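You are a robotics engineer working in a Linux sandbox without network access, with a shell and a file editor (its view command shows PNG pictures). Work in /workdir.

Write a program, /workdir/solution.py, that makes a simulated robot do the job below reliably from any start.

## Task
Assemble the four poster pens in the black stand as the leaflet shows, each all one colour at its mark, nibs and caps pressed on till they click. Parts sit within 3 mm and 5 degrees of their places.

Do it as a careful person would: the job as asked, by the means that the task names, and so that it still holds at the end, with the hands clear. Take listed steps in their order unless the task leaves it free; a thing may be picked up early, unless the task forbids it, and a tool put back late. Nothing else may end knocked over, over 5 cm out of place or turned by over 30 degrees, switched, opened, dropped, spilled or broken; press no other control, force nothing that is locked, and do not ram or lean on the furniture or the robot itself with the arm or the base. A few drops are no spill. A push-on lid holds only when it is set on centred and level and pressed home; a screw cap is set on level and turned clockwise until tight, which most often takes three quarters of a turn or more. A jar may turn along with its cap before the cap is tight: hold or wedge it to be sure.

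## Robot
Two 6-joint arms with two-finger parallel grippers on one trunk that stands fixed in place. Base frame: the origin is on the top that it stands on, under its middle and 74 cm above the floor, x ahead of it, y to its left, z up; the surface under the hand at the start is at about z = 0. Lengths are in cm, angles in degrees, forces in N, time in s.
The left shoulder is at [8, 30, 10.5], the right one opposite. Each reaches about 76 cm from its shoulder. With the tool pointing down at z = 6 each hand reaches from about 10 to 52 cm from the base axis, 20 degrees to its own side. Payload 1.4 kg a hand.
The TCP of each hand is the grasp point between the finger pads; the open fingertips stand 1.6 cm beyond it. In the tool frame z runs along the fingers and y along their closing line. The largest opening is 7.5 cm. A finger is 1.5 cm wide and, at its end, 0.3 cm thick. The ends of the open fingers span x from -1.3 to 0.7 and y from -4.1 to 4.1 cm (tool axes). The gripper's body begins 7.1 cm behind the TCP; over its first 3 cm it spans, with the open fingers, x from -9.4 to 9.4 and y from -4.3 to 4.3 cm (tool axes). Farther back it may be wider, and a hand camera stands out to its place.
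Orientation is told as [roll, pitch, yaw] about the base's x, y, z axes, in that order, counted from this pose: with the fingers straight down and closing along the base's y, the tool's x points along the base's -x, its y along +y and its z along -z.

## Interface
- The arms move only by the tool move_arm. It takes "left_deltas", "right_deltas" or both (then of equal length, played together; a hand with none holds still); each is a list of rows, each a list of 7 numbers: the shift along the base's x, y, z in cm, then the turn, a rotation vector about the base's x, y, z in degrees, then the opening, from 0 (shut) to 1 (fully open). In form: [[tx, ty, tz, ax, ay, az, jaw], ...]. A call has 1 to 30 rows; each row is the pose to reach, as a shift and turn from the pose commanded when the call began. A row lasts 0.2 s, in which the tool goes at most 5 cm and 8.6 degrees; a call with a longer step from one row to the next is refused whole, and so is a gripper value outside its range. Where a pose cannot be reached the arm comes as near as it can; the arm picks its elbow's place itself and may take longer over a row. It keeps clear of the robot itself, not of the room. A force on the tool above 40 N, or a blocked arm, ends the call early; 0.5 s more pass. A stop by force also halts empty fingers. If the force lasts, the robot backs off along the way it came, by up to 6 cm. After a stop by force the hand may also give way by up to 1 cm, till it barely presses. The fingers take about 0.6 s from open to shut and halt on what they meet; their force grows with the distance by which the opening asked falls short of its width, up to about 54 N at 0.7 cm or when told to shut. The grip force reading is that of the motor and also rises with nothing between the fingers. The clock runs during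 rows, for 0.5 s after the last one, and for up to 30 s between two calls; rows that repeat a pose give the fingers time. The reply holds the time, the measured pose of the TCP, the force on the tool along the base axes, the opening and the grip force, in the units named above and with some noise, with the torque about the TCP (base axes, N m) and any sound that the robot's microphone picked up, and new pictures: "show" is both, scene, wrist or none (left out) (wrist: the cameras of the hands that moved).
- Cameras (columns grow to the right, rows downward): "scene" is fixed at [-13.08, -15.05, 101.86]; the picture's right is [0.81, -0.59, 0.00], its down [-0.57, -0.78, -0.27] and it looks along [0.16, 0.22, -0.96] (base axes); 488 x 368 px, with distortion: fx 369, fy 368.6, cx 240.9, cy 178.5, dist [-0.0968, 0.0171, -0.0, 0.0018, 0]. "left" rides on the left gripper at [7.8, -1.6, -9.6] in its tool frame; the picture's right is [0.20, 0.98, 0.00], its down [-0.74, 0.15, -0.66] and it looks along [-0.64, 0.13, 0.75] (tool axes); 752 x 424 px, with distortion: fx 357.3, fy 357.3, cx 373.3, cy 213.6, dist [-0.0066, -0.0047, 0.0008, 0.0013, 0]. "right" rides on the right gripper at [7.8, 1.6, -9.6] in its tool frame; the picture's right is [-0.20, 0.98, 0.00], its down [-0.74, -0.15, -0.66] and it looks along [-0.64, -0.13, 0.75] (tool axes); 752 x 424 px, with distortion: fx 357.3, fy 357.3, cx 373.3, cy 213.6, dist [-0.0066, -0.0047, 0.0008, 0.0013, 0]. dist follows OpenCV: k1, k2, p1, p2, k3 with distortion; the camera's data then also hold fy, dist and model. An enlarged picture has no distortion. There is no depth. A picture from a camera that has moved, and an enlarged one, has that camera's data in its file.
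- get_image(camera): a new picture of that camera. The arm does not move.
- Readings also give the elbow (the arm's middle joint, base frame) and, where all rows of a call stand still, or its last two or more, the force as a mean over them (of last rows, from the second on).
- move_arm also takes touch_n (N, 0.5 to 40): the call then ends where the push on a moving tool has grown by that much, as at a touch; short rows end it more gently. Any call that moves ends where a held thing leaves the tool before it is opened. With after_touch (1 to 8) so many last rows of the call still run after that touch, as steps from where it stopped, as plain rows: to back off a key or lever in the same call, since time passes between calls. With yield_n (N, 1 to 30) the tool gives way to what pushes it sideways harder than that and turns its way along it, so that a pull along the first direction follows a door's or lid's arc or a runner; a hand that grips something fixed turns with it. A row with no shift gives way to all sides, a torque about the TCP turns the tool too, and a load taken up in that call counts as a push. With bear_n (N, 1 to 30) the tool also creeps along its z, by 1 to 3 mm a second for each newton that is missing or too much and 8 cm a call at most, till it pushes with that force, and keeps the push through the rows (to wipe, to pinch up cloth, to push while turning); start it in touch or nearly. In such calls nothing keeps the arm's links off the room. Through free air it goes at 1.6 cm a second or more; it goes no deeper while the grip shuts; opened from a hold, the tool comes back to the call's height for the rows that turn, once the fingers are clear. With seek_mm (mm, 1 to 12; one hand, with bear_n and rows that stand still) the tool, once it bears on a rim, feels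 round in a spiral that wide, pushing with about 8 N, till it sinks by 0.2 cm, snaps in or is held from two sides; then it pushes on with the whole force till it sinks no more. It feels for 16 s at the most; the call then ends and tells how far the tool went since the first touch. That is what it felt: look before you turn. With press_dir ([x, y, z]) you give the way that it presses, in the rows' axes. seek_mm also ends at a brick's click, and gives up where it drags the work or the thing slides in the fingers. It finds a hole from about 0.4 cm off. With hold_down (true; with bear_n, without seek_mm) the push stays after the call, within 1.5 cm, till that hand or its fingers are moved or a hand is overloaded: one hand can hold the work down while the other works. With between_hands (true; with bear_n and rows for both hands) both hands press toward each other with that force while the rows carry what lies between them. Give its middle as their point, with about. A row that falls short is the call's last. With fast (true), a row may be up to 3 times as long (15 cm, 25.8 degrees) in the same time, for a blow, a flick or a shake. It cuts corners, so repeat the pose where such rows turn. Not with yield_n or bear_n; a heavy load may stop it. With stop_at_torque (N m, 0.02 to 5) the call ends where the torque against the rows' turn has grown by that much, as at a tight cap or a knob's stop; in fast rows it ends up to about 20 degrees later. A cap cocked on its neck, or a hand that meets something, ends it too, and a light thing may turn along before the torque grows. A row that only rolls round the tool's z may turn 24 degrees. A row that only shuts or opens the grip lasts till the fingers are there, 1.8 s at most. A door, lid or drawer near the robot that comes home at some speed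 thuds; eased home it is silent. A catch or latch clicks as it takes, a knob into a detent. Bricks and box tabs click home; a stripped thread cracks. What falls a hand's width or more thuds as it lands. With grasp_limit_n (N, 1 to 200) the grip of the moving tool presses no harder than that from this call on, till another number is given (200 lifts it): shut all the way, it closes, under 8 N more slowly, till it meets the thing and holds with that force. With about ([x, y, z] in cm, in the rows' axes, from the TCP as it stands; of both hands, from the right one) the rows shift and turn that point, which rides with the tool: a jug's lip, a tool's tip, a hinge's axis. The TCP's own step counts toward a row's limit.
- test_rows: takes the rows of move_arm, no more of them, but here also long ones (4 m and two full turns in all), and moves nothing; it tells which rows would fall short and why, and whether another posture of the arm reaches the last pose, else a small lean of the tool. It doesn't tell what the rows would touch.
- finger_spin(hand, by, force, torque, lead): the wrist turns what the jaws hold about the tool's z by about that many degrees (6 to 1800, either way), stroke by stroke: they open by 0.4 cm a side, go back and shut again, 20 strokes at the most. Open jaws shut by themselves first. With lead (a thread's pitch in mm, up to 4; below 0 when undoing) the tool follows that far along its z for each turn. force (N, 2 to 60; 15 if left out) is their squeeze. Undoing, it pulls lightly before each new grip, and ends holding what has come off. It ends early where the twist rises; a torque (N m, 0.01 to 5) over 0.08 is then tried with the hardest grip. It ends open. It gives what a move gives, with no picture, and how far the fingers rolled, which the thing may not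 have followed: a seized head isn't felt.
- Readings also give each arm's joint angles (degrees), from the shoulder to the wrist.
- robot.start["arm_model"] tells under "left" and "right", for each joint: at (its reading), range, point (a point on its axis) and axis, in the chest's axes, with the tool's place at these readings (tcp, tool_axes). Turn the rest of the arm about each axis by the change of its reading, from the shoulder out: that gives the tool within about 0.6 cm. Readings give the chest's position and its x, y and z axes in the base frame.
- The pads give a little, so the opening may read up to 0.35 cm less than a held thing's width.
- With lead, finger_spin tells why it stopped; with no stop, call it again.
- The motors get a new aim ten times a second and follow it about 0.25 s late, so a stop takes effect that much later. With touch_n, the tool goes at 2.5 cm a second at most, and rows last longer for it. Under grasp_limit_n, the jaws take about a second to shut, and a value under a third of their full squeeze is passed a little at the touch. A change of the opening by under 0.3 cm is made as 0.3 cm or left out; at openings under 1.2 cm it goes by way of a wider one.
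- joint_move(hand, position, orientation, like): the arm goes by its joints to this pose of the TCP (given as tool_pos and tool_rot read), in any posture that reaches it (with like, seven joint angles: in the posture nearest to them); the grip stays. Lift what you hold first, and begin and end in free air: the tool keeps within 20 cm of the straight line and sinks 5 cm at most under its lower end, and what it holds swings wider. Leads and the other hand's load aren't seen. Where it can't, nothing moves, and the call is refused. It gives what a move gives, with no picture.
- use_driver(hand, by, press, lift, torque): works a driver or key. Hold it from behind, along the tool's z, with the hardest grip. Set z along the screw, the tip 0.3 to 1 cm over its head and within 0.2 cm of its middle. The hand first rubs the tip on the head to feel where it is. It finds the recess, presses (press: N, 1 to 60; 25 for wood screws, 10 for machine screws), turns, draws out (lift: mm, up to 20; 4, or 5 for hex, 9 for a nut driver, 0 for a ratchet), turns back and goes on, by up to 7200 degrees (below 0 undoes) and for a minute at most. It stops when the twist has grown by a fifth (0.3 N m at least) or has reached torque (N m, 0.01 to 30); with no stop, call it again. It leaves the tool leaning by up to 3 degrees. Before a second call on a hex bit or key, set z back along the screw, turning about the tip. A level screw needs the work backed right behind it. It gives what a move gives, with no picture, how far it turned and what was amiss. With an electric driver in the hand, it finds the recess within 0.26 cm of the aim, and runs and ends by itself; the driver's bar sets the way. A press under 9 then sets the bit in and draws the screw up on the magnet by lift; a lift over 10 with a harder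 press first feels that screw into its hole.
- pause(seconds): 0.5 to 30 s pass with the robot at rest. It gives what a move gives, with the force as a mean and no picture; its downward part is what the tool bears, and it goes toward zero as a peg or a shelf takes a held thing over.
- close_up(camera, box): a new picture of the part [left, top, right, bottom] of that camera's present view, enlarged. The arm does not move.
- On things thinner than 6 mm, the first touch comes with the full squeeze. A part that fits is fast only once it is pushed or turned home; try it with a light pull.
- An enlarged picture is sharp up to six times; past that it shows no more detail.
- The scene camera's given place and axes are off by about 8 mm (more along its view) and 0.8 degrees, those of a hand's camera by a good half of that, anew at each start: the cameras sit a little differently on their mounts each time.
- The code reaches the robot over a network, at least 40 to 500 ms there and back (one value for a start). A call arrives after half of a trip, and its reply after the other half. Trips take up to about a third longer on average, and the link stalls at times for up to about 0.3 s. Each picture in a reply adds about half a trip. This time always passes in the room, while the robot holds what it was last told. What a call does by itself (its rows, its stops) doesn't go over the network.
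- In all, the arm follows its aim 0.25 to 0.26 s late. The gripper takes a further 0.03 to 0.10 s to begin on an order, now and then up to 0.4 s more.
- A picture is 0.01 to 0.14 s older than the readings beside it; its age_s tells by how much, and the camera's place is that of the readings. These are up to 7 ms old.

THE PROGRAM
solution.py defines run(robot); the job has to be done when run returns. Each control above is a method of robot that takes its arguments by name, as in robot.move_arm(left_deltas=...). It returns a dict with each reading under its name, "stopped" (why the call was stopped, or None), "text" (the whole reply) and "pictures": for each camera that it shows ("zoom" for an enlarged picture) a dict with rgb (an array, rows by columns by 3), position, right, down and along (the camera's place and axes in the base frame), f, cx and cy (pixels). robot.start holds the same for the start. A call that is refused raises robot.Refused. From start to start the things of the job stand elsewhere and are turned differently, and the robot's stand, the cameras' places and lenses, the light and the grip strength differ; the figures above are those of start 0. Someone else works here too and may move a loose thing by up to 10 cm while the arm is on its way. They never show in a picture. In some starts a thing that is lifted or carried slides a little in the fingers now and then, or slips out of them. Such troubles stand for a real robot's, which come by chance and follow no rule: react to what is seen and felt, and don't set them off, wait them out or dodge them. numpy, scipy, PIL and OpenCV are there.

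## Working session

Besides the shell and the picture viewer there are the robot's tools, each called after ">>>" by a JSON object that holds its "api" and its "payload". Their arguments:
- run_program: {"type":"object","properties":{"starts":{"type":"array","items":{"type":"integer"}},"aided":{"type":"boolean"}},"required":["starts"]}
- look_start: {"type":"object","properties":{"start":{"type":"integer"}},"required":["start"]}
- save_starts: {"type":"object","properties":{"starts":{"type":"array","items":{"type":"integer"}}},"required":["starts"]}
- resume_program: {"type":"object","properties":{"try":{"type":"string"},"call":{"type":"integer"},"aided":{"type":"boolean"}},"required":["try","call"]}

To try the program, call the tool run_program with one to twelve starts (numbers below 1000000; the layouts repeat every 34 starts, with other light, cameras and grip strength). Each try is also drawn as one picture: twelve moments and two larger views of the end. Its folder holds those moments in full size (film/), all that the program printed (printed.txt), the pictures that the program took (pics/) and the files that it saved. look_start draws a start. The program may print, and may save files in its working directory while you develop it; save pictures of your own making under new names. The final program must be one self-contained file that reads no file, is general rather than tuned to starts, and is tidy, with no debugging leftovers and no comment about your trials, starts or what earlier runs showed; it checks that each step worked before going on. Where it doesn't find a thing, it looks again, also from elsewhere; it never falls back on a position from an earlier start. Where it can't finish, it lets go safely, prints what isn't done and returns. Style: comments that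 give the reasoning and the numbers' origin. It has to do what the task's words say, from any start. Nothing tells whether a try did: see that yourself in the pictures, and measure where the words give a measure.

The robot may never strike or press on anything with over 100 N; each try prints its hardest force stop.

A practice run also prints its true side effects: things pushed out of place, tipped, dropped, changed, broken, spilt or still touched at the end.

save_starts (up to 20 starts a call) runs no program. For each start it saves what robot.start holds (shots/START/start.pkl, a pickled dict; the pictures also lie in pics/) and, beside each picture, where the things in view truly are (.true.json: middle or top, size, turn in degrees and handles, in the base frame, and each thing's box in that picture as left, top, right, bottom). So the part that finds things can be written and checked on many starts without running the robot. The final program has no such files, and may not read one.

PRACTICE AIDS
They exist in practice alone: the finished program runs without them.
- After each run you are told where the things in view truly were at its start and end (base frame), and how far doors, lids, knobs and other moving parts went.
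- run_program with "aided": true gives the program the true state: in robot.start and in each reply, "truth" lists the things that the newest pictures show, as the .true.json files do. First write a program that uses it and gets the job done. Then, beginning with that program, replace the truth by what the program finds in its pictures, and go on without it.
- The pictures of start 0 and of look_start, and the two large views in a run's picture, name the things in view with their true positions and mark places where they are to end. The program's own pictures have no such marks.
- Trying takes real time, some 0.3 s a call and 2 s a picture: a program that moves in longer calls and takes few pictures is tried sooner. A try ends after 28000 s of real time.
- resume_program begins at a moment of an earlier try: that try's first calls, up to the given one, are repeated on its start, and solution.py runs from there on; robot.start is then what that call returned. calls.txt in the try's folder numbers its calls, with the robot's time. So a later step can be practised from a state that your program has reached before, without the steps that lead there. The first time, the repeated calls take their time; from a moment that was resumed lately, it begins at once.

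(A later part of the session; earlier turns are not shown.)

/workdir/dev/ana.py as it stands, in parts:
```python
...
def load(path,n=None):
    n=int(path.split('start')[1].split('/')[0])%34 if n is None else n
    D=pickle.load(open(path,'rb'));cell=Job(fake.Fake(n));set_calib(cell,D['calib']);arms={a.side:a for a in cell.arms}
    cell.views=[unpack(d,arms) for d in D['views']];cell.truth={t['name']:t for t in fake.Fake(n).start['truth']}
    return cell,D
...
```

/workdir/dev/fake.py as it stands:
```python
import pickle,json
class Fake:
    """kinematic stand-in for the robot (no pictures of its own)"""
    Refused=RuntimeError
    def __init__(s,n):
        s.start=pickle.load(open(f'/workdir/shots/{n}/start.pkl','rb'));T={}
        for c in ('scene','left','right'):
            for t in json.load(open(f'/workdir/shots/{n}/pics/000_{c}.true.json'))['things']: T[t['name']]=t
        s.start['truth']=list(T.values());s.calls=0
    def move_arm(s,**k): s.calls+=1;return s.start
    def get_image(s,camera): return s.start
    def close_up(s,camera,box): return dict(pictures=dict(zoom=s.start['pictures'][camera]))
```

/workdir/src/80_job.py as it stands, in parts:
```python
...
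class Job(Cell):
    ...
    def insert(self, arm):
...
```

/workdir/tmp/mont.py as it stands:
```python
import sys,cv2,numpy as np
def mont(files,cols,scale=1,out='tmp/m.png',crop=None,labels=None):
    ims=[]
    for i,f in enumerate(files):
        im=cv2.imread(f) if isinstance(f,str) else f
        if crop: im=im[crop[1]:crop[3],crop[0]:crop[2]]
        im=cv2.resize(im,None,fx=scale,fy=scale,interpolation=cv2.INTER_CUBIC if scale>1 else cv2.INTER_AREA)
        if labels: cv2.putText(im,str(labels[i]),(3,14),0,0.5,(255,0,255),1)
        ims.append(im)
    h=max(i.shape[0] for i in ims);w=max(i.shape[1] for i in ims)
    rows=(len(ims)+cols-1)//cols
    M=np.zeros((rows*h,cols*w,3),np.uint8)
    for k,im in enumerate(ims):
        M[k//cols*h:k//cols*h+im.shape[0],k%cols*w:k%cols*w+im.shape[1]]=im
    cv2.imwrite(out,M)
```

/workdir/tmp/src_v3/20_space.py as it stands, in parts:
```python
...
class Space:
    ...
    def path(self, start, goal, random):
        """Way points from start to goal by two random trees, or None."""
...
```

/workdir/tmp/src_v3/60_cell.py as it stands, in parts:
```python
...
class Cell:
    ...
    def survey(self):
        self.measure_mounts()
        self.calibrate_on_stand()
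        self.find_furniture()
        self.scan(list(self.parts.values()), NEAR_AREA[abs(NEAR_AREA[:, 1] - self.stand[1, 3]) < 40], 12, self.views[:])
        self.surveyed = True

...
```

```bash
cd /workdir && cat src/55_find.py src/35_colour.py
```

```text
# ------------------------------------------------------------------------------------------------
# Finding the racks: each picture votes for where the table's map shows wood
# ------------------------------------------------------------------------------------------------

MAP_STEP, MAP_CORNER, MAP_SIZE = 0.25, np.array([2.0, -40.0, 1.9]), (160, 520)
RACK_SIZE, RACK_HEIGHTS = np.array([19.0, 9.5]), (1.4, 2.4)
ROW_Y, PEG_RADIUS, PEG_HEIGHT = 2.6, 0.65, 0.8  # the low rack has a row of holes and a row of pegs


def wood_share(rgb, white):
    hsv = hsv_of(rgb, white)
    return ramp(abs(hsv[..., 0] - 28), 22, 14) * ramp(hsv[..., 1], 0.13, 0.24) * ramp(hsv[..., 1], 0.7, 0.58)


class Rack:
    def __init__(self, top):
        self.top, self.height = top, min(RACK_HEIGHTS, key=lambda height: abs(height - top[2, 3]))
        self.solid = Box(top @ shift(-Z * self.height / 2), (*RACK_SIZE, self.height))
        self.peg_side = 0

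    def seats(self, shape):
        """Where the foot of such a part would be, in each of the holes or on each of the pegs."""
        if (shape in (NIB, CAP)) != (self.height == RACK_HEIGHTS[0]):
            return []
        return list(carry(self.top, grid(SLOT_X, [-ROW_Y, ROW_Y], [0])) - Z * shape.sunk)

    def under(self, points):
        return (abs(carry(inverse(self.top), points)[..., :2]) < RACK_SIZE / 2).all(-1)

    def outline(self, solids=()):
        def outline(view, at):
            points, tangents, outward = rectangle([0, 0, 0], RACK_SIZE, 30)
            # A side that faces the camera shows its foot as well as its top edge.
            facing = ((view.eye_in(at) - points) * outward).sum(1) > 5
            points = np.vstack([points, points[facing][::2] - self.height * Z])
            tangents, outward = (np.vstack([part, part[facing][::2]]) for part in (tangents, outward))
            seen = view.sees(carry(at, points), solids)
            crease = np.r_[facing, np.zeros(len(points) - len(facing), bool)][seen, None]

            def suits(inner, outer):
                return wood_share(inner, view.white) * (1 - 0.7 * wood_share(outer, view.white) * ~crease)

            return points[seen], tangents[seen], outward[seen], suits

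        return outline


def best_views(views, points, solids, count):
    """The views that show these points largest."""
    worth = [view.sees(points, solids).mean() ** 2 * view.f[0] / length(points[0] - view.camera[:3, 3]) for view in views]
    return [views[k] for k in np.argsort(worth)[::-1][:count] if worth[k] > 0.3 * max(worth, default=0)]


def sight_rack(view, rack):
    """The rack's fit in one picture, if that shows most of its outline."""
    fit = fit_outline([view], rack.outline(), rack.top, [0.6, 0.6, 0.4, 1, 1, 1.5], 0.6)
    return fit if fit.found > 0.55 and fit.count > 70 else None


def find_racks(views, screens):
    """Up to two wooden rectangles, each at the height at which its edges agree best."""
    cells = grid(*map(np.arange, MAP_SIZE), [0]) * MAP_STEP + MAP_CORNER
    wood, total = np.zeros((2, len(cells)))
    for view in views:
        px, lines = view.project(cells), view.camera[:3, 3] - cells
        # Near views from above count most; what the parts or glare cover counts for nothing.
        worth = ramp(length(lines), 70, 25) * ramp(unit(lines)[:, 2], 0.3, 0.8) * view.inside(px)
        worth *= sample(open_pixels(view, screens) * (shares_of(view).max(-1) < GLARE), px)
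        wood, total = wood + worth * (sample(wood_share(view.smooth, view.white), px) - 0.5), total + worth
    wood = (wood / (total + 0.1)).reshape(MAP_SIZE)
    places, headings, scores = grid(*[np.arange(-48, 49) * MAP_STEP] * 2, [0]), np.arange(-180, 0, 3), []
    for heading in headings:
        out = (abs(carry(turn(2, -heading), places)[:, :2]) - RACK_SIZE / 2).max(1).reshape(97, 97)
        inner, border = out < 0, (out > 0.3) & (out < 1.5)
        scores.append(cv2.filter2D(wood, -1, inner / inner.sum() - border / border.sum(), borderType=cv2.BORDER_CONSTANT))
    scores, racks = np.array(scores), []
    while len(racks) < 2 and scores.max() > 0.25:
        k, i, j = np.unravel_index(scores.argmax(), scores.shape)
        scores[:, max(i - 60, 0):i + 60, max(j - 60, 0):j + 60] = 0
        middle = (MAP_CORNER + np.array([i, j, 0]) * MAP_STEP) * [1, 1, 0]
        top, fits = shift(middle) @ turn(2, headings[k]), []
        near = best_views(views, carry(top, grid([-7, 7], [-3, 3], [2])), screens, 6)
        # Its ends are often hidden or in the shade, so the map is least sure of it lengthwise.
        for heading in (0, -5, 5):
            if max((fit.found for fit in fits), default=0) < 0.6:
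                tries = [Rack(top @ turn(2, heading) @ shift(place)) for place in grid(np.linspace(-2.6, 2.6, 5), [0], RACK_HEIGHTS)]
                fits += [fit_outline(near, rack.outline(), rack.top, [1, 1, 0.01, 0.01, 0.01, 4], 0.8) for rack in tries]
        rack = Rack(max(fits, key=lambda fit: fit.found).pose)
        note("rack?", rack.top[:3, 3], max(f.found for f in fits),len(fits))
        if any(sight_rack(view, rack) for view in near):  # a wooden floor or a carton has no such outline
            racks.append(rack)
    return racks


# ------------------------------------------------------------------------------------------------
# Finding a part in one enlarged picture: its drawing is slid over each patch of its colour in all
# the attitudes in which it may rest, and the best matches are fitted to the edges.
# ------------------------------------------------------------------------------------------------

def open_pixels(view, screens):
    """1 where the picture shows the table or what is on it, 0 where the hand or a screen is in the way."""
    width, height = view.size // 4
    floor = on_plane(view, grid(np.arange(height), np.arange(width))[:, ::-1] * 4 + 1.5, 0.3)
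    near = length(floor - view.camera[:3, 3]) < 80
    near[near] = view.sees(floor[near], screens, 0.25)
    return cv2.resize(near.reshape(height, width).astype(np.float32), tuple(view.size))


def paint(canvas, to_canvas, view, shape, at, sunk=0.0):
    """Draws the shape's looks, far sections first; its lowest `sunk` cm are in a hole."""
    px = np.int32(8 * to_canvas(view.project(carry(at, np.maximum(shape.rings, [-9, -9, sunk]).reshape(-1, 3)))))
    px = px.reshape(len(shape.z), -1, 2)
    eye = (view.camera[:3, 3] - at[:3, 3]) @ at[:3, 2]
    for k in np.argsort(-abs(shape.z[1:] + shape.z[:-1] - 2 * eye)):
        if shape.z[k + 1] > max(shape.z[k], sunk):
            cv2.fillConvexPoly(canvas, cv2.convexHull(px[k:k + 2].reshape(-1, 2)), int(shape.looks[k]), shift=3)
    return canvas


def unexplained(view, screens, parts):
    """The open pixels, less those that the known parts cover."""
    known = np.zeros(view.size[::-1], np.uint8)
    for part in parts:
        if part.pose is not None and not part.sought and view.inside(view.project(carry(part.pose, part.shape.z[:, None] * Z)), -60).any():
            paint(known, lambda px: px, view, part.shape, part.pose)
    rim = 1 + 2 * int(0.2 * view.f[0] / view.camera[2, 3])
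    return open_pixels(view, screens) * (cv2.dilate(known, np.ones((rim, rim), np.uint8)) == AIR)


def patches(view, colour, unknown):
    """Middles (pixels) and rough areas (square cm) of the unexplained patches of a colour."""
    scale = view.f[0] / length(on_plane(view, view.size[None] / 2, 2)[0] - view.camera[:3, 3])
    own = (shares_of(view)[..., colour] * unknown > 0.5).astype(np.uint8)
    own = cv2.morphologyEx(own, cv2.MORPH_OPEN, np.ones((1 + int(scale / 14),) * 2, np.uint8))
    count, labels = cv2.connectedComponents(cv2.dilate(own, np.ones((1 + int(0.7 * scale),) * 2, np.uint8)))
    groups = [np.argwhere((labels == k) & (own > 0))[:, ::-1] for k in range(1, min(count, 40))]
    groups = sorted((group for group in groups if len(group) > max(8, 0.08 * scale**2)), key=len, reverse=True)
    return [(group.mean(0), len(group) / scale**2) for group in groups[:6]]


def guesses(view, part, px, unknown, support):
    """The poses in which the part's drawing suits the colours round this pixel best."""
    shape, step = part.shape, 0.11 if part.shape is NIB else 0.18
    scale = length(on_plane(view, px[None], 2)[0] - view.camera[:3, 3]) / view.f[0] / step
    half, slide = int((shape.length / 2 + 1.4) * 1.3 / step), int(2.6 / step)
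    warp = np.c_[scale * np.eye(2), half + slide - scale * px]
    pale = ramp(hsv_of(view.smooth, view.white)[..., 1], 0.3, 0.2) * ramp(view.smooth.max(-1) / np.median(view.smooth), 0.6, 1.1)
    own = shares_of(view)[..., part.colour]
    own, pale, known = (cv2.warpAffine(cv2.blur(np.float32(image * unknown), (1 + int(1 / scale),) * 2), warp,
                                       (2 * (half + slide) + 1,) * 2) for image in (own * (own != GLARE), pale, own != GLARE))
    options = []
    for tilt, heading in [(0, 0)] + [(180, 0)] * (shape is not CORE) + list(itertools.product(shape.lying, range(0, 360, 15))):
        attitude = turn(2, heading) @ turn(1, tilt) @ shift(-Z * shape.length / 2)
        rise = -shape.hull(attitude)[:, 2].min()
        ground = support(on_plane(view, px[None], rise + 0.7))[0] if tilt in (0, 180, shape.lying[0]) else 0
        sunk = min(shape.sunk, ground) if tilt == 0 else 0
        at = shift(on_plane(view, px[None], ground + rise - sunk)[0]) @ attitude
        looks = paint(np.zeros((2 * half + 1,) * 2, np.uint8), lambda p: (p - px) * scale + half, view, shape, at, sunk)
        tinted, white, near = np.float32(looks == TINTED), np.float32(looks == WHITE), cv2.dilate(looks, np.ones((7, 7)))

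        def overlap(image, drawing):
            return cv2.matchTemplate(image, np.float32(drawing), cv2.TM_CCORR)

        score = 2 * overlap(own, tinted) / (np.maximum(overlap(known, tinted), 0.7 * tinted.sum()) + overlap(own, near > 0) + 1)
        if shape is NIB:
            score *= 0.4 + 0.6 * overlap(pale, white) / (white.sum() + 1)
        moved = (np.array(np.unravel_index(score.argmax(), score.shape)[::-1]) - slide) / scale
        options.append((score.max() + 0.04 * (tilt in (0, shape.lying[0])),
                        shift(on_plane(view, (px + moved)[None], ground + rise - sunk)[0]) @ attitude))
    chosen = []
    for score, at in sorted(options, key=lambda option: -option[0]):
        if score > (0.3 if shape is NIB else 0.65) and all(angle_between(at[:3, 2], other[:3, 2]) > 28 for other in chosen):
            chosen.append(at)
    return chosen[:4]


def likeness(view, part, at, solids):
    """How well the part's colour fills its outline at this pose, and no more than that (0 to 1)."""
    shape, eye = part.shape, view.eye_in(at)
    sight = unit(shape.length / 2 * Z - eye)
    across = unit(np.cross(sight, Z))
    lengthwise = np.cross(across, sight)
    half = shape.length / 2 * lengthwise[2] + shape.radius * abs(sight[2]) + 0.7
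    probes = grid(np.linspace(-half, half, 56), np.linspace(-1, 1, 22) * (shape.radius + 0.4))
    rays = unit(shape.length / 2 * Z + probes @ [lengthwise, across] - eye)
    far, looks = shape.cast(eye, rays)
    # Rays that miss the part are followed to where they pass its axis.
    passing = eye[2] - rays[:, 2] * (rays[:, :2] @ eye[:2]) / np.maximum(1 - rays[:, 2] ** 2, 1e-6)
    beside = ((np.clip(passing, 0, shape.length)[:, None] * Z - eye) * rays).sum(1)
    points = carry(at, eye + rays * np.where(looks == AIR, beside, far)[:, None])
    seen = view.sees(points, solids, 0.06) & (looks != MOUTH)
    kin = [solid for solid in solids if solid.colour == part.colour]  # these may show behind it
    seen &= (looks != AIR) | ~in_shadow(carry(at, eye + rays * (beside + 12)[:, None]), view.camera[:3, 3], kin, 0.1)
    own = sample(shares_of(view), view.project(points))[:, part.colour]
    own = np.where(looks == TINTED, ramp(own, 0, 0.6), ramp(own, GLARE, 1)) * seen  # glare gets the benefit of the doubt
    return 2 * own @ (looks == TINTED) / ((seen & (looks == TINTED)).sum() + own.sum() + 3)


def fit_part(views, part, guess, solids, spread=None, reach=0.4, prior=None):
    """Fits a part to pictures; the fit's merit tells how surely it is there, by the last of them."""
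    view, lean = views[-1], 1.5 if abs(guess[2, 2]) > 0.99 else 12
    fit = fit_outline(views, part.outline(solids), guess, [*(spread or [0.6] * 3 + [lean] * 2), 0.01], reach, prior)
    shown = len(part.outline(solids)(view, fit.pose)[0]) / (1 + len(part.shape.edges(view.eye_in(fit.pose), 4 / view.f[0])[0]))
    fit.merit = fit.found * likeness(view, part, fit.pose, solids) * ramp(shown, 0.2, 0.5)
    return fit


def way_round(view, part, at, solids):
    """The evidence (1 will do) that a cap lies as at has it, and not end for end (negative).

    Its outline is much the same from both ends. But its closed end is all of one shade, where a mouth
    has a rim; and the closed end lacks the quarter or so of the edges that a mouth would show."""
    if part.shape is not CAP or view.sees(CAP.hull(at), solids).mean() < 0.3:
        return 0
    sign = 1 if view.eye_in(at)[2] < CAP.length / 2 else -1
    mouth, closed = (fit_part([view], part, start, solids, reach=0.4) for start in (at, CAP.end_for_end(at))[::sign])
    end = mouth.pose if mouth.found > closed.found else CAP.end_for_end(closed.pose)
    rings = np.array([carry(end, circle(0 * Z, radius, 48)[0]) for radius in (0.84, 0.62)])
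    seen, eye = view.sees(rings, solids, 0.1).all(0), view.eye_in(end)
    evidence = np.clip((mouth.found - closed.found + 0.12) / 0.15, -1, 1)
    if seen.mean() > 0.55 and -unit(eye)[2] * view.f[0] / length(eye) > 11:  # the end is some pixels deep
        rim, inside = np.log(sample(view.smooth, view.project(rings[:, seen])).max(-1) + 10)
        evidence += np.clip((np.percentile(abs(rim - inside), 30) - 0.045) / 0.04, -1, 2)
        note("   contrast", np.percentile(abs(rim - inside), 30))
    else:
        evidence = min(evidence, 0)
    note("   flip", part.name, sign, mouth.found, closed.found, mouth.merit, closed.merit, evidence)
    return sign * evidence * ramp(max(mouth.merit, closed.merit), 0.5, 0.8)


def borne_out(views, view, part, at, solids):
    """The best merit of a find in pictures from other sides; a middling one if there are none.

    One picture alone may pass a barrel off as a core, or put a part at the wrong distance."""
    axis = carry(at, np.linspace(part.shape.length, part.shape.sunk, 10)[:, None] * Z)
    views = [other for other in views if angle_between(other.camera[:3, 3] - axis[0], view.camera[:3, 3] - axis[0]) > 25
             and length(other.camera[:3, 3] - axis[0]) < 55 and other.sees(axis, solids).mean() > 0.6]
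    merits = [fit_part([other], part, at, solids, [0.25] * 3 + [3] * 2, 0.5).merit for other in best_views(views, axis, solids, 3)]
    return max(merits + [0.35 - 0.15 * len(merits)])

# Hue (degrees), its tolerance and the least saturation of the four colours once the light's cast is
# taken out. Yellow needs the most saturation, to tell it from the wooden racks (hue 30, 0.2 to 0.5).
HUES = np.float32([0, 50, 130, 220])
HUE_TOLERANCE = np.float32([17, 14, 28, 24])
LEAST_SATURATION = np.float32([0.42, 0.52, 0.33, 0.33])
CLIPPED, BLEACHED = 247, 222  # some cameras' brightest values are as low as 230
GLARE = np.float32(0.45)
TINTS = unit(np.array([[2.0, -1, -1], [1, 1, -2], [-1, 2, -1], [-1, 0, 1]]))  # the colours' directions from grey


def ramp(value, low, high):
    return np.clip((value - low) / (high - low), 0, 1)


def white_of(rgb):
    """The light's colour: the table and the leaflet are grey and fill most of any picture."""
    pixels = rgb[::6, ::6].reshape(-1, 3).astype(float)
    top, low = pixels.max(1), pixels.min(1)
    grey = (top > 70) & (top < 245) & (low > 0.62 * top)
    return np.median(pixels[grey] / top[grey, None], 0) if grey.sum() > 300 else None


def hsv_of(rgb, white):
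    """Hue, saturation and value without the light's cast. Channels that sunlight has clipped are put
    back as in grey, or in a hue of 40 degrees, between those of wood and yellow."""
    clipped = np.moveaxis(rgb > CLIPPED, -1, 0)
    red, green, blue = np.moveaxis(np.asarray(rgb, np.float32) / np.float32(white) / 255, -1, 0)
    blue = np.maximum(blue, clipped[2] * np.minimum(red, green))
    green = np.maximum(green, clipped[1] * clipped[0] * blue)
    red = np.maximum(red, clipped[0] * (green + np.float32(0.48) * (green - blue)))
    return cv2.cvtColor(np.stack([red, green, blue], -1).reshape(1, -1, 3), cv2.COLOR_RGB2HSV).reshape(rgb.shape)


def colour_shares(rgb, white):
    """How well each pixel matches each of the four colours (last axis, 0 to 1)."""
    hsv = hsv_of(rgb, white)
    off_hue = abs((hsv[..., :1] - HUES + 180) % 360 - 180) / HUE_TOLERANCE
    shares = (ramp(off_hue, 1.25, 0.75) * ramp(hsv[..., 1:2] - LEAST_SATURATION, -0.08, 0.08)
              * ramp(hsv[..., 2:] * hsv[..., 1:2], 0.035, 0.08)).astype(np.float32)
    # In the sun yellow bleaches to white, so glare may or may not be yellow.
    shares[..., 1] = np.maximum(shares[..., 1], GLARE * (rgb[..., :2].min(-1) > BLEACHED))
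    return shares


@functools.lru_cache(CACHED_VIEWS)
def shares_of(view):
    return colour_shares(view.smooth, view.white)


def brighter_outside(inner, outer):
    return ramp(outer.sum(-1) / (inner.sum(-1) + 1), 1.0, 1.25)


def finger_outline(view, _at=None):
    """The fingers' outer edges and tips, in the tool frame."""
    z = np.r_[np.linspace(1.4, 0, 12), np.linspace(-0.25, -4.8, 22)]
    points, tangents, outward = [], [], []
    for s in (-1, 1):
        edge, next_edge = (np.c_[np.full(len(z), FINGER_FRONT), s * (view.opening / 2 + finger_at(at)[1]), at]
                           for at in (z, z - 0.01))
        points += [edge, [[FINGER_FRONT - 0.08, s * (view.opening / 2 + y), 1.58] for y in (0.08, 0.11, 0.14, 0.17)]]
        tangents += [unit(next_edge - edge), [Y] * 4]
        outward += [[s * Y] * len(z), [Z] * 4]
    return np.vstack(points), np.vstack(tangents), np.vstack(outward), brighter_outside


def find_mount(views):
    """Where the camera sits on the hand (it is up to 1.3 cm off), from the fingers in its pictures."""
    shifts = grid(*[np.arange(-1.56, 1.6, 0.12)] * 3)
    score = np.zeros(len(shifts))
    for view in views:
        points, tangents, outward, _ = finger_outline(view)
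        into = inverse(view.arm.mount)
        px = view.pixels(carry(into, points))
        normal = unit(view.pixels(carry(into, points + 0.01 * tangents)) - px)[:, ::-1] * [1, -1]
        normal *= np.sign(((view.pixels(carry(into, points + 0.01 * outward)) - px) * normal).sum(1))[:, None]
        light = cv2.GaussianBlur(np.log(view.smooth.max(-1) + 20), (0, 0), 1.8 * view.zoom)
        slopes = np.dstack(np.gradient(light)[::-1]) * view.zoom
        moved = view.pixels(carry(into, points + shifts[:, None]))
        score += (np.clip((sample(slopes, moved) * normal).sum(-1), -0.04, 0.06) * view.inside(moved)).mean(1)
    tool = views[0].tool
    fit = fit_outline(views, finger_outline, tool @ shift(shifts[score.argmax()]), [0.5] * 3 + [0.3] * 3, 0.15, tool)
    return inverse(fit.pose) @ views[0].camera, fit.found


# ------------------------------------------------------------------------------------------------
# The stand. Its frame lies on the table under its middle, x along the row, the marks towards -y.
# The measures come from enlarged pictures of it.
# ------------------------------------------------------------------------------------------------

STAND_SIZE = np.array([19.95, 7.16, 3.7])
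SLOT_X = np.array([-7.5, -2.5, 2.5, 7.5])
HOLE_Y, HOLE_RADIUS, HOLE_FLOOR = 0.41, 0.945, 1.0
MARK_Y, MARK_SIZE, MARK_TOP = -2.19, np.array([2.783, 1.79]), 3.85


def rectangle(middle, size, count):
    """Points along a level rectangle's sides, with tangents and outward directions."""
    outward = np.repeat([X, Y, -X, -Y], count, 0)
    tangents = np.cross(Z, outward)
    lengthwise = np.tile(np.linspace(-0.88, 0.88, count), 4)[:, None]
    return middle + (outward + lengthwise * tangents) * np.r_[np.asarray(size) / 2, 0], tangents, outward


def circle(middle, radius, count):
    angles = 2 * np.pi * np.arange(count) / count
    outward = np.c_[np.cos(angles), np.sin(angles), np.zeros(count)]
    return middle + radius * outward, np.cross(Z, outward), outward


def stand_outline(solids=()):
    """For fit_outline; solids are what may hide parts of the stand."""

    def outline(view, at):
        eye = view.eye_in(at)
        pieces, kinds = [], []
        for colour, x in enumerate(SLOT_X):
            pieces += [rectangle([x, MARK_Y, MARK_TOP], MARK_SIZE, 9), circle([x, HOLE_Y, STAND_SIZE[2]], HOLE_RADIUS, 24)]
            kinds += [colour] * 36 + [-1] * 24
        points, tangents, outward = rectangle([0, 0, STAND_SIZE[2]], STAND_SIZE[:2], 24)
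        points[((eye - points) * outward).sum(1) > 0, 2] = 0
        pieces.append((points, tangents, outward))
        points, tangents, outward = (np.vstack(part) for part in zip(*pieces))
        seen = view.sees(carry(at, points), solids, 0.15)
        kinds = np.array(kinds + [-1] * 96)[seen]

        def suits(inner, outer):
            rows = np.arange(len(kinds))
            own = colour_shares(inner, view.white)[rows, :, kinds] * ramp(inner.max(-1) / (outer.max(-1) + 1), 1, 1.3)
            return np.where(kinds[:, None] >= 0, own, brighter_outside(inner, outer))

        return points[seen], tangents[seen], outward[seen], suits

    return outline


def blobs(view, least=25):
    """For each colour, the middles and areas of its patches in the picture."""
    found = []
    for colour in range(4):
        _, _, stats, middles = cv2.connectedComponentsWithStats((shares_of(view)[..., colour] > 0.5).astype(np.uint8))
        big = [k for k in np.argsort(-stats[:, 4]) if k and stats[k, 4] >= least][:12]
        found.append(middles[big])
    return found


def on_plane(view, px, height):
    """The points at this height that lie behind these pixels (the slight distortion is ignored)."""
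    rays = np.c_[(px - view.centre) / view.f, np.ones(len(px))] @ view.camera[:3, :3].T
    eye = view.camera[:3, 3]
    return eye + rays * ((height - eye[2]) / np.minimum(rays[:, 2], -1e-3))[:, None]


def find_stand(view):
    """Looks for the stand anywhere in a picture, even before the arm is calibrated."""
    spots = [on_plane(view, px, MARK_TOP) for px in blobs(view)]
    on_mark = np.vstack([grid([x - 0.9, x, x + 0.9], [MARK_Y - 0.4, MARK_Y + 0.4], [0]) for x in SLOT_X])
    black = np.vstack([grid([-5, 0, 5], [MARK_Y, HOLE_Y, 2.4], [0]), grid(SLOT_X, [HOLE_Y, 2.4], [0])])
    grey = np.median(view.smooth.max(-1))
    best, best_score = None, 0.6
    for i, j in itertools.combinations(range(4), 2):
        for a, b in itertools.product(spots[i], spots[j]):
            # An arm that is 2 cm off in height makes things look up to a fifth larger or smaller.
            scale = length(b - a) / (SLOT_X[j] - SLOT_X[i])
            if not 0.78 < scale < 1.3:
                continue
            heading = turn(2, np.degrees(np.arctan2(*(b - a)[1::-1])))
            places = carry(shift(a) @ heading, scale * (np.vstack([on_mark, black]) - [SLOT_X[i], MARK_Y, 0]))
            seen, px = view.sees(places), view.project(places)
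            match = sample(shares_of(view), px[:24])[np.arange(24), np.repeat(range(4), 6)] * seen[:24]
            dark = ramp(sample(view.smooth, px[24:]).max(-1) / grey, 1.0, 0.8)[seen[24:]]
            score = match.sum() / max(seen[:24].sum(), 20) * dark.sum() / max(len(dark), 8)
            if score > best_score:
                # Undo the scale by sliding the stand along the line of sight.
                eye, middle = view.camera[:3, 3], carry(shift(a) @ heading, [[-scale * SLOT_X[i], -scale * MARK_Y, 0]])[0]
                best, best_score = shift(eye + (middle - eye) / scale - MARK_TOP * Z) @ heading, score
    if best is None:
        return None
    fit = fit_outline([view], stand_outline(), best, [1.5] * 3 + [5] * 3, 0.7)
    return fit if fit.found > 0.5 and fit.count > 120 else None
```

```bash
cd /workdir && cat dev/common.py dev/full.py dev/mk.sh dev/tr.sh dev/worlds.py dev/ed.py dev/shots.py dev/blk.py; ls runs | tail -30
```

```text
import pickle
np.set_printoptions(precision=2, suppress=True, linewidth=170)
def pack(v): return dict(rgb=cv2.imencode('.png',v.rgb)[1],f=v.f,centre=v.centre,dist=v.dist,q=v.q,opening=v.opening,side=v.arm.side,white=v.white)
def calib_of(cell): return dict(arms={a.side:(a.errors,a.base,a.mount,a.finger_mount) for a in cell.arms},racks=[r.top for r in cell.racks],parts={p.name:p.pose for p in cell.parts.values()},fitted=[p.name for p in cell.parts.values() if p.fitted],stand=cell.stand,leaflet=None if cell.leaflet is None else (cell.leaflet.pose,cell.leaflet.half*2))
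def set_calib(cell,c):
    for a in cell.arms: a.errors,a.base,a.mount,a.finger_mount=[np.array(x) for x in c['arms'][a.side]]
    cell.stand=np.array(c['stand']);cell.racks=[Rack(t) for t in c.get('racks',[])]
    for p in cell.parts.values(): p.pose=c.get('parts',{}).get(p.name);p.sought=p.pose is None;p.fitted=p.name in c.get('fitted',[])
    if c['leaflet'] is not None: cell.leaflet=Box(np.array(c['leaflet'][0]),c['leaflet'][1],.3)
import base64
def resumed(robot,blob):
    for side in SIDES:
        if side not in robot.start.get('pictures',{}): robot.start.setdefault('pictures',{})[side]=robot.get_image(camera=side)['pictures'][side]
    cell=Job(robot);cell.surveyed=True;set_calib(cell,pickle.loads(base64.b64decode(blob)));return cell
LOG=[];SHOTS=[]
def note(*a):
    if not a: return
    LOG.append(' '.join(str(np.round(x,2)) if isinstance(x,(float,np.floating,np.ndarray)) else str(x) for x in a))
    if globals().get('ECHO'): print(LOG[-1])
def note_miss(m,tag=''):
    t='%s(%d %d %d)'%(tag,*np.round(m*100))
    if LOG and LOG[-1].startswith('   miss'): LOG[-1]+=' '+t
    else: LOG.append('   miss '+t)
TRACE=[]
def note_text(reply,arm):
    TRACE.append((arm.side,arm.command.copy(),arm.q.copy(),len(LOG),reply["time_s"],reply[arm.side+"_ft_force"]))
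    for l in reply['text'].split('\n'):
        if not l.startswith(('stops so','left_','right_','time_s','chest','left joints','right joints')) and l.strip() and not l.startswith(('Moved','moved')): note('  TEXT',l[:200])
def note_fit(what,view,part,fit):
    if fit is None: return
    if not hasattr(view,'shot'): view.shot=1;SHOTS.append((pack(view),view.arm.local.copy(),[]))
    SHOTS[-1][2].append((what,part.name,inverse(view.camera)@fit.pose))
    note(what,'#%d'%(len(SHOTS)-1),part.name,'m%.2f f%.2f n%d'%(getattr(fit,'merit',0),fit.found,fit.count),fit.pose[:3,3],'tilt %.1f'%angle_between(fit.pose[:3,2],Z))
def dump(cell,name='state.pkl'):
    open('log.txt','w').write('\n'.join(LOG)+'\n')
    pickle.dump(dict(calib=calib_of(cell),views=[pack(v) for v in cell.views],trace=TRACE,shots=SHOTS),open(name,'wb'))
import traceback
def dump_stage(job,name):
    pickle.dump(dict(calib=calib_of(job),views=[]),open(name+'.pkl','wb'));return len(TRACE),max(a.reply['time_s'] for a in job.arms)
def run(robot):
    import time
    job=Job(robot)
    try: job.work();job.finish()
    except Exception: note(traceback.format_exc());print(LOG[-1][-300:])
    print('troubles',sum('TROUBLE' in l for l in LOG),'blocked',LOG.count('blocked'),'cpu %d'%time.process_time())
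    dump(job)
#!/bin/bash
cd /workdir; cat src/*.py dev/common.py "$@" > solution.py; python3 -m py_compile solution.py
#!/bin/bash
# troubles with the plan before them
for d in "$@"; do echo "== $d"; grep -n "^plan\|TROUBLE\|STOP\|^put down\|^lost\|moved \[\|NO WAY\|^blocked" $d/log.txt | grep -v ":   moved" | cut -c1-130 | awk '{ n=$0; sub(/^[0-9]+:/,"",n); if (n ~ /^plan/) {p=$0; b=0} else if (n ~ /^blocked/) {b++; if (b==3) {print p " BLOCKED3"; }} else { if (p!="") print p; p=""; print $0 } }' | sed 's/ *\[[^]]*\]$//'; done
exec(open('/workdir/dev/ana.py').read())
nm={'barrel':'pen barrel','core':'ink core','nib':'pen nib','cap':'pen cap'}
def paths():
    P={}
    for f in sorted(glob.glob('/workdir/runs/02[5-8]_*/state.pkl'))+sorted(glob.glob('/workdir/runs/029_*/state.pkl')): P[int(f.split('start')[1].split('/')[0])%34]=f
    return P
def offset(cell):
    return np.median([carry(p.pose,[p.shape.length/2*Z])[0]-cell.truth[COLOURS[p.colour]+' '+nm[p.shape.name]]['centre'] for p in cell.parts.values() if p.pose is not None and COLOURS[p.colour]+' '+nm[p.shape.name] in cell.truth],0)
def light(path):
    n=int(path.split('start')[1].split('/')[0])%34
    D=pickle.load(open(path,'rb'));cell=Job(fake.Fake(n));set_calib(cell,D['calib']);cell.truth={t['name']:t for t in fake.Fake(n).start['truth']};cell.surveyed=True
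    return cell
def world(n):
    if n in (4,7,25,17):
        cell=light('/workdir/runs/%s_start%d/survey.pkl'%('020' if n==17 else '021',n));m=offset(cell)
    else:
        D=pickle.load(open('/workdir/tmp/world%d.pkl'%n,'rb'));cell=Job(fake.Fake(n));set_calib(cell,D['calib']);m=D['offset'];cell.surveyed=True
        cell.truth={t['name']:t for t in fake.Fake(n).start['truth']}
        if n in (0,9): cell.racks=[r if r.height<2 else Rack(shift([19.99,36.34,2.4] if n==0 else [18.45,65.72,2.4])@pose(r.top[:3,:3])@turn(2,-2*(n==0))) for r in cell.racks]
    S=shift(-m*[1,1,0]);cell.stand=S@cell.stand;cell.racks=[Rack(S@r.top) for r in cell.racks];cell.leaflet=Box(S@cell.leaflet.pose,cell.leaflet.half*2,.3)
    for a in cell.arms: a.base=S@a.base;a.q=parked(a.side);a.command=a.q.copy()
    for p in cell.parts.values():
        p.sought=False
        if p.pose is not None: p.pose=S@p.pose
        else: print('from truth',n,p.name);p.pose=shift(np.array(cell.truth[COLOURS[p.colour]+' '+nm[p.shape.name]]['centre'])-p.shape.length/2*Z)
    return cell
def sub(f,*pairs):
    s=open(f).read()
    for a,b in zip(pairs[::2],pairs[1::2]):
        assert a in s,(f,a)
        s=s.replace(a,b)
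    open(f,'w').write(s)
def cut(f,a,b,new):
    s=open(f).read();i=s.index(a);j=s.index(b,i) if b else len(s);open(f,'w').write(s[:i]+new+s[j:])
exec(open('/workdir/dev/ana.py').read())
r=sys.argv[1];p=glob.glob('/workdir/runs/%03d_*/state.pkl'%int(r))[0] if r.isdigit() else r
sel=None
if len(sys.argv)>2:
    sel=[]
    for t in sys.argv[2].split(','):
        a=t.split('-');sel+=range(int(a[0]),int(a[-1])+1)
n=len(sel) if sel else 99
shots(p,sel,*((4,.62) if n>6 else (3,.8) if n>4 else (2,1)))
import sys,glob,re,collections
R=collections.defaultdict(list)
for r in sys.argv[1:]:
  for f in sorted(glob.glob('/workdir/runs/%03d_*/log.txt'%int(r))):
    L=open(f).read().split('\n');name=None;b=0;last=[]
    for i,l in enumerate(L):
        if l.startswith('plan'): name=l.split()[2];side=l.split()[3][0]
        if l.startswith('pick'): lean=int(l.split()[2]);b=0;last=[]
        if l.startswith('held'): name=l.split()[3]
        if l=='blocked':
            b+=1;m=re.findall(r'\((.*?)\)',''.join(x for x in L[i-8:i] if x.startswith('   miss')))
        if l.startswith('in [') or 'does not go in' in l:
            R[name,'steep' if abs(lean)<36 else 'flat+' if lean>0 else 'flat-'].append(str(b)+('X' if 'does' in l else ''));b=0
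for k in sorted(R): print(k,' '.join(R[k]))
027_start19
027_start20
027_start21
027_start22
027_start23
027_start24
027_start5
027_start6
028_start26
028_start27
028_start28
028_start29
028_start30
028_start31
028_start32
028_start33
029_start34
029_start35
029_start45
029_start48
029_start53
029_start60
030_start37
030_start40
030_start43
030_start55
030_start61
030_start66
030_start79
030_start82
```

```bash
cd /workdir && cp -r src tmp/src_v4 && cut -c1-260 runs/030_start40/log.txt | head -40; grep -h "STOP" runs/030_start43/log.txt runs/029*/log.txt runs/028*/log.txt runs/027*/log.txt | cut -c1-260; cat dev/ana.py
```

```text
  TEXT stopped in row 30 (right hand): the arm was blocked; the commanded pose is now the measured one
STOP [] stopped in row 30 (right hand): the arm was blocked; the commanded pose is now the measured one [ 82.79 -24.01 128.44  11.85 -18.35 -86.67]
TROUBLE the right arm found no free way 
  TEXT stopped in row 14 (right hand): the arm was blocked; the commanded pose is now the measured one
STOP [] stopped in row 14 (right hand): the arm was blocked; the commanded pose is now the measured one [-92. -22.  85.  72.   0.   0.]
TROUBLE the right arm found no free way 
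resync [-0.14 -0.35 -0.04 -0.1  -0.41 -0.21]
  TEXT right hand out of reach, approached as far as the arm can: row 22 (row 22: the arm would meet the other arm; short by 1.6 cm and 5.0 degrees)
STOP ['right hand out of reach, approached as far as the arm can: row 22 (row 22: the arm would meet the other arm; short by 1.6 cm and 5.0 degrees)'] None [ 80.23  38.28  30.93  74.74 -21.21 106.45]
TROUBLE the right arm found no free way 
resync [ 0.17 -0.37  0.58 -0.2  -0.28  0.02]
STOP ['right hand out of reach, approached as far as the arm can: row 13 (row 13: the arm would meet the other arm; short by 1.9 cm and 3.0 degrees)'] None [ 81.62 -19.44 111.9   15.13 -25.9   96.47]
STOP ["left hand out of reach, approached as far as the arm can: row 1 (row 1: the arm would meet the robot's body; short by 0.5 cm and 1.0 degrees)"] None [ -2.18 -19.83 148.98  63.66 -19.14  25.37]
STOP [] stopped in row 3 (right hand): the force on the tool passed its limit at 40 N (the readings are from after the stop); the commanded pose is now the measured one [  8.15 -15.01 149.48  57.1    4.66 -88.13]
STOP [] stopped in row 3 (right hand): the force on the tool passed its limit at 42 N (the readings are from after the stop); the commanded pose is now the measured one [  8.31 -14.51 149.18  57.15   3.99 -87.32]
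STOP ["left hand out of reach, approached as far as the arm can: row 2 (row 2: the arm would meet the robot's body; short by 0.6 cm and 2.0 degrees)"] None [-73.71 -37.18 136.04  76.77   6.06  10.05]
STOP ["left hand out of reach, approached as far as the arm can: row 2 (row 2: the arm would meet the robot's body; short by 0.5 cm and 2.0 degrees)"] None [-68.49 -31.7  131.49  75.17  -0.62  -6.68]
STOP [] stopped in row 3 (left hand): the held thing left the tool; the commanded pose is now the measured one [ 12.46 -30.97 123.78  72.35   2.99  22.22]
import glob,sys,time,json
exec(''.join(open(f).read() for f in sorted(glob.glob('/workdir/src/*.py')))+open('/workdir/dev/common.py').read())
sys.path[:0]=['/workdir/tmp','/workdir/dev']
from mont import mont
import fake
def unpack(d,arms):
    a=arms[d['side']];a.q=d['q'];a.opening=d['opening'];a.white=d['white']
    return View(dict(rgb=cv2.imdecode(d['rgb'],1),f=d['f'][0],fy=d['f'][1],cx=d['centre'][0],cy=d['centre'][1],dist=d['dist']),a)
def draw(v,pts,im=None,col=(255,0,255)):
    im=v.rgb[...,::-1].copy() if im is None else im
    if len(pts):
      for u in v.project(pts): cv2.circle(im,tuple((u*16).round().astype(int)),14,col,-1,cv2.LINE_AA,4)
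    return im
def load9(n):
    D=pickle.load(open(f'/workdir/runs/009_start{n}/cal.pkl','rb'));arms={h:Arm(fake.Fake(n),h) for h in SIDES}
    for F in D['fingers']:
        V=[unpack(d,arms) for d in F];V[0].arm.mount=V[0].arm.finger_mount=find_mount(V)[0]
    sight=[];views=[]
    for P,cmd,dq in D['views']:
        V=[unpack(d,arms) for d in P];views+=V;f=find_stand(V[-1]) or find_stand(V[0])
        if f is None: continue
        f=fit_outline(V,stand_outline(),f.pose,[2]*3+[6]*3,0.15);sight.append((V[0],inverse(V[0].camera)@f.pose,f.covariance))
    return D,arms,views,sight
def load(path,n=None):
    n=int(path.split('start')[1].split('/')[0])%34 if n is None else n
    D=pickle.load(open(path,'rb'));cell=Job(fake.Fake(n));set_calib(cell,D['calib']);arms={a.side:a for a in cell.arms}
    cell.views=[unpack(d,arms) for d in D['views']];cell.truth={t['name']:t for t in fake.Fake(n).start['truth']}
    return cell,D
def bgr(v): return v.rgb[...,::-1].copy()
def fit_params(setg,g,items,its=4,reach=2.5,prior=None,show=True):
    """items: [view, outline factory, pose, prior pose, spread]; per-view poses are free within spread"""
    g=np.array(g,float);n=len(g);g0=g.copy()
    for it in range(its):
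        H=np.diag(1/np.array(prior if prior is not None else [1.]*n)**2);b=H@(g0-g);rs=[];fo=[]
        for s in items:
            v,mk,at,pr,sp=s;setg(g);f=fit_outline([v],mk(),at,sp,0.12 if it<2 else .03,pr);at=s[2]=f.pose;fo.append(f.found)
            P,T,O,suits=mk()(v,at)
            if not len(P): continue
            px=v.project(carry(at,P));nn=unit(v.project(carry(at,P+.01*T))-px)[:,::-1]*[1,-1];nn*=np.sign(((v.project(carry(at,P+.01*O))-px)*nn).sum(1))[:,None]
            r=reach*(3 if it<2 else 1);m,w=find_edges(v,px,nn,r,suits);J=[]
            try:
                for k in range(n):
                    setg(g+1e-6*np.eye(n)[k]);J.append(((v.project(carry(at,mk()(v,at)[0]))-px)*nn).sum(1)/1e-6)
            except ValueError: continue
            for k in range(6): J.append(((v.project(carry(at@twist(1e-4*np.eye(6)[k]),P))-px)*nn).sum(1)/1e-4)
            J=np.array(J).T;w=w/(1+(m/(.3*r))**2)**2/2.25;A=(J.T*w)@J;c=(J.T*w)@m;S=np.diag(1/np.array(sp,float)**2);A[n:,n:]+=S;c[n:]-=S@untwist(inverse(pr)@at)
            K=A[:n,n:]@np.linalg.inv(A[n:,n:]);H=H+A[:n,:n]-K@A[n:,:n];b=b+c[:n]-K@c[n:];rs.append(np.median(abs(m)))
        g=g+np.linalg.solve(H,b)
    setg(g)
    if show: print(len(rs),np.round(g,3).tolist(),'+-',np.round(np.sqrt(np.diag(np.linalg.inv(H))),3).tolist(),'res %.2f found %.2f'%(np.mean(rs),np.mean(fo)))
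    return g
def show_fit(v,outline,at,size=320):
    P,T,O,suits=outline(v,at);px=v.project(carry(at,P));nn=unit(v.project(carry(at,P+.01*T))-px)[:,::-1]*[1,-1];nn*=np.sign(((v.project(carry(at,P+.01*O))-px)*nn).sum(1))[:,None]
    m,w=find_edges(v,px,nn,2.0,suits);c=(px.min(0)+px.max(0))/2;r=max(np.ptp(px,axis=0))/2+10;s=size/2/r
    im=cv2.warpAffine(bgr(v),np.c_[s*np.eye(2),size/2-s*c],(size,size),flags=cv2.INTER_CUBIC)
    for u,mm,ww in zip((px-c)*s+size/2,m,w): cv2.circle(im,tuple((u*16).round().astype(int)),20,(255,255,0) if abs(mm)<1.2 and ww>.15 else (255,0,255) if ww<=.15 else (0,0,0),-1,cv2.LINE_AA,4)
    return im

def shots(path,sel=None,cols=4,scale=.64):
    cell,D=load(path);arms={a.side:a for a in cell.arms};parts={p.name:p for p in cell.parts.values()};out=[]
    for k,(d,local,fits) in enumerate(D['shots']):
        if sel is not None and k not in sel: continue
        arms[d['side']].local=local;v=unpack(d,arms);im=bgr(v)
        for what,name,rel in fits:
            at=v.camera@rel;draw(v,carry(at,parts[name].outline()(v,at)[0]),im,(255,0,255) if what!='target' else (255,255,0))
        cv2.putText(im,'%d %s'%(k,fits[-1][0]),(8,28),0,.9,(0,0,255),2);out.append(cv2.resize(im,(752,424)))
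    mont(out,cols,scale,out='/workdir/tmp/a.png')
```

```bash
cd /workdir && python3 - <<'E'
import pickle,glob,numpy as np
np.set_printoptions(precision=1,suppress=True,linewidth=200)
P={}
for f in sorted(glob.glob('runs/0[23]*/survey.pkl')):
    n=int(f.split('start')[1].split('/')[0]);c=pickle.load(open(f,'rb'))['calib']
    P[n%34,n]=c
for k in sorted(P): print(k,P[k]['arms']['left'][0],P[k]['arms']['right'][0])
import pickle
s=pickle.load(open(sorted(glob.glob('shots/*/start.pkl'))[0],'rb'))
for j in s['arm_model']['right']['joints'] if 'joints' in s['arm_model']['right'] else []: print(j)
E
```

```text
(0, 34) [-0.4 -0.2  0.  -2.5  1.7 -3.4] [ 0.5 -0.4 -0.5  1.  -1.8 -3. ]
(1, 35) [ 0.1  0.6  0.4  3.6 -0.9 -0.7] [-0.   0.2 -0.9  2.2 -0.3 -3.2]
(3, 37) [-0.1  0.5  0.4  0.5 -0.2  6.9] [ 0.3  1.3  0.5 -2.5 -0.9 -3.6]
(4, 4) [ 0.8 -0.4  0.4  2.5 -0.5  0.7] [-0.2  0.3 -0.4 -0.4  1.2  2. ]
(7, 7) [ 0.7  0.6  0.5  2.2 -0.7  0.8] [-0.2  0.  -0.1  0.5  1.1  0.4]
(9, 43) [ 0.3  0.4  0.5  1.5 -0.6 -0.3] [-0.5  0.4  0.6 -2.5  1.7  0.7]
(11, 45) [ 0.3  0.3  0.3 -3.8 -1.9  1.8] [-0.2  1.3  0.2 -2.2 -0.2  3.4]
(11, 79) [ 0.4  0.1  1.2 -4.6 -1.7  2.2] [-0.2  1.3  0.2 -2.4 -0.5  3.9]
(14, 48) [ 0.8  0.1  0.2  2.  -2.3 -1.8] [-1.   1.2 -0.8  0.2  2.9 -4.5]
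(14, 82) [ 0.9  0.2  0.3  2.  -2.5 -2. ] [-0.9  1.  -0.7  0.2  2.8 -4.8]
(17, 17) [-0.3  0.2  0.1 -3.7  2.3  0.7] [-0.4 -0.2 -0.1 -0.3  1.9 -3.2]
(19, 53) [-0.1  0.  -0.1 -2.2  0.8  0.7] [-0.2  1.  -0.  -2.6  0.4  0.9]
(21, 55) [ 0.   0.3 -0.1  1.8  0.5 -3. ] [-0.2  0.2 -0.3 -3.  -0.  -3.8]
(25, 25) [-0.2  0.   0.1  0.3 -0.7  2.1] [-0.1  0.4  0.4  2.8 -1.6  0. ]
(26, 60) [-0.3  0.6  0.4  2.1  1.9 -2.9] [-0.   0.5 -0.5  1.2  0.4 -0.9]
(27, 61) [-0.   0.1  0.   2.2 -0.5  1.8] [ 0.3  0.5 -0.3 -0.2  0.2 -0.4]
(32, 66) [-0.5 -0.1  0.4  3.6  1.  -1.3] [ 0.3  0.5 -0.   3.8 -0.9 -3.1]
```

```bash
cd /workdir && python3 - <<'E'
import pickle,glob,numpy as np
np.set_printoptions(precision=1,suppress=True,linewidth=200)
D=pickle.load(open('runs/030_start40/state.pkl','rb'))
for t in D['trace']: print(t[0],t[1],t[2],t[3])
print({k:v[0] for k,v in D['calib']['arms'].items()})
D=pickle.load(open('runs/027_start6/state.pkl','rb'))
print({k:v[0] for k,v in D['calib']['arms'].items()})
import sys;sys.path.insert(0,'dev');import fake
m=fake.Fake(6).start['arm_model']['right']
print(m)
E
```

```text
left [ -0.5   4.1 100.3  76.1  -0.2   0.5] [ -0.4   4.1 100.3  76.1  -0.3   0.4] 0
left [ -0.5   4.1 100.3  76.1  -0.2   0.5] [ -0.4   4.1 100.3  76.1  -0.3   0.4] 0
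left [ 92. -22.  85.  72.   0.   0.] [ 91.7 -21.9  85.1  71.8   0.1   0.3] 0
right [ 0.5 24.1 73.4 77.2  0.3 -0.5] [ 0.6 24.2 73.3 77.2  0.2 -0.6] 0
right [ 0.5 24.1 73.4 77.2  0.3 -0.5] [ 0.6 24.2 73.3 77.2  0.3 -0.5] 0
right [-92. -22.  85.  72.   0.   0.] [-91.1 -21.2  83.9  72.3  -0.1   0.1] 0
right [ 29.    4.2  86.3  78.3  19.4 -46.9] [ 28.6   3.9  86.   78.5  19.2 -46.7] 0
right [ 53.2   9.5  86.6  79.6  23.3 -56.2] [ 52.5   9.4  86.4  78.2  23.2 -55.6] 0
right [ 57.7 -34.4 130.8  -8.8  21.5  80.7] [ 58.2 -34.9 131.   -8.9  20.8  80.2] 0
right [ 58.8 -34.9 149.4 -14.2  22.9  99.1] [ 58.7 -35.2 149.1 -13.8  22.8  98.7] 0
right [ 70.7  34.5  31.2  83.6   1.9 113.6] [ 70.6  34.5  31.1  79.5   2.1 113.1] 0
right [ 82.8 -24.  128.4  11.8 -18.4 -86.7] [ 82.7 -23.5 128.   12.1 -18.2 -86.2] 0
right [-38.5 -26.9  99.8  52.   -0.7 -28.8] [-37.9 -27.3 100.5  51.8   0.2 -29.1] 3
right [-92. -22.  85.  72.   0.   0.] [-91.4 -21.3  85.4  71.6  -0.2  -0.5] 3
left [ 85.3   3.6 100.2  80.  -31.7  97.4] [ 84.8   3.4 100.1  79.3 -31.2  98. ] 6
left [ 74.8 -32.6 125.5  82.8 -31.2  81.1] [ 74.5 -32.5 125.3  82.3 -31.3  81.9] 6
left [-13.3 -34.1 115.8  82.4   5.8 -36.8] [-12.4 -33.8 116.2  82.1   5.  -37.3] 6
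left [ -64.6  -24.3  119.1   83.6   28.9 -104.5] [ -64.1  -24.5  119.1   83.7   28.5 -104.6] 6
left [  83.5    1.1   90.6   83.5  -11.8 -105.5] [  82.7    0.8   91.5   82.8  -11.5 -105. ] 6
left [ 92. -22.  85.  72.   0.   0.] [ 91.5 -21.6  85.1  72.1  -0.1   0. ] 6
right [ 43.4 -26.4 111.6  79.3  18.5  -2.8] [ 43.6 -26.6 111.3  79.2  17.9  -4. ] 6
right [ 80.2  38.3  30.9  74.7 -21.2 106.4] [ 78.7  35.7  33.2  75.9 -19.6 101.8] 7
right [  0.1  -8.5  45.   80.  -13.   52.8] [  2.7  -9.2  47.   78.8 -14.7  52.8] 10
right [-92. -22.  85.  72.   0.   0.] [-90.8 -23.3  86.7  71.5  -0.9   0.2] 10
left [ 92. -22.  85.  72.   0.   0.] [ 91.7 -21.7  85.   72.2  -0.2  -0. ] 11
{'left': array([-0. , -0. , -0. ,  0.1, -0. ,  0. ]), 'right': array([-0.1,  0. ,  0.2,  8.1,  2.9, -0.9])}
{'left': array([-0.5,  0.5,  0.2,  1.5,  0.4, -2.3]), 'right': array([-0.6, -0.2,  0.4,  9.6,  3.2,  1.4])}
{'at': [0.47, 24.14, 0.0, 73.35, 77.21, 89.69, 0.48], 'range': [[-148.0, 173.0], [-88.0, 118.0], [0.0, 0.0], [2.0, 175.0], [-88.0, 88.0], [2.0, 178.0], [-118.0, 118.0]], 'point': [[6.0, -30.0, -4.09], [8.0, -29.98, 0.0], [8.0, -29.98, 0.0], [18.8, -29.89, 24.1], [43.87, -29.69, 26.85], [48.49, -29.65, 19.85], [44.88, -29.66, 15.97]], 'axis': [[0.0, 0.0, 1.0], [-0.0081, 1.0, 0.0], [0.0, 0.0, 0.0], [-0.0081, 1.0, 0.0], [-0.0081, 1.0, 0.0], [-0.9957, -0.0081, -0.0925], [0.0924, 0.0061, -0.9957]], 'slides': [False, False, False, False, False, False, False], 'tcp': [41.71, -29.58, 2.52], 'tool_axes': [[-0.9957, 0.0002, -0.0924], [-0.0003, 1.0, 0.0061], [0.0924, 0.0061, -0.9957]]}
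```

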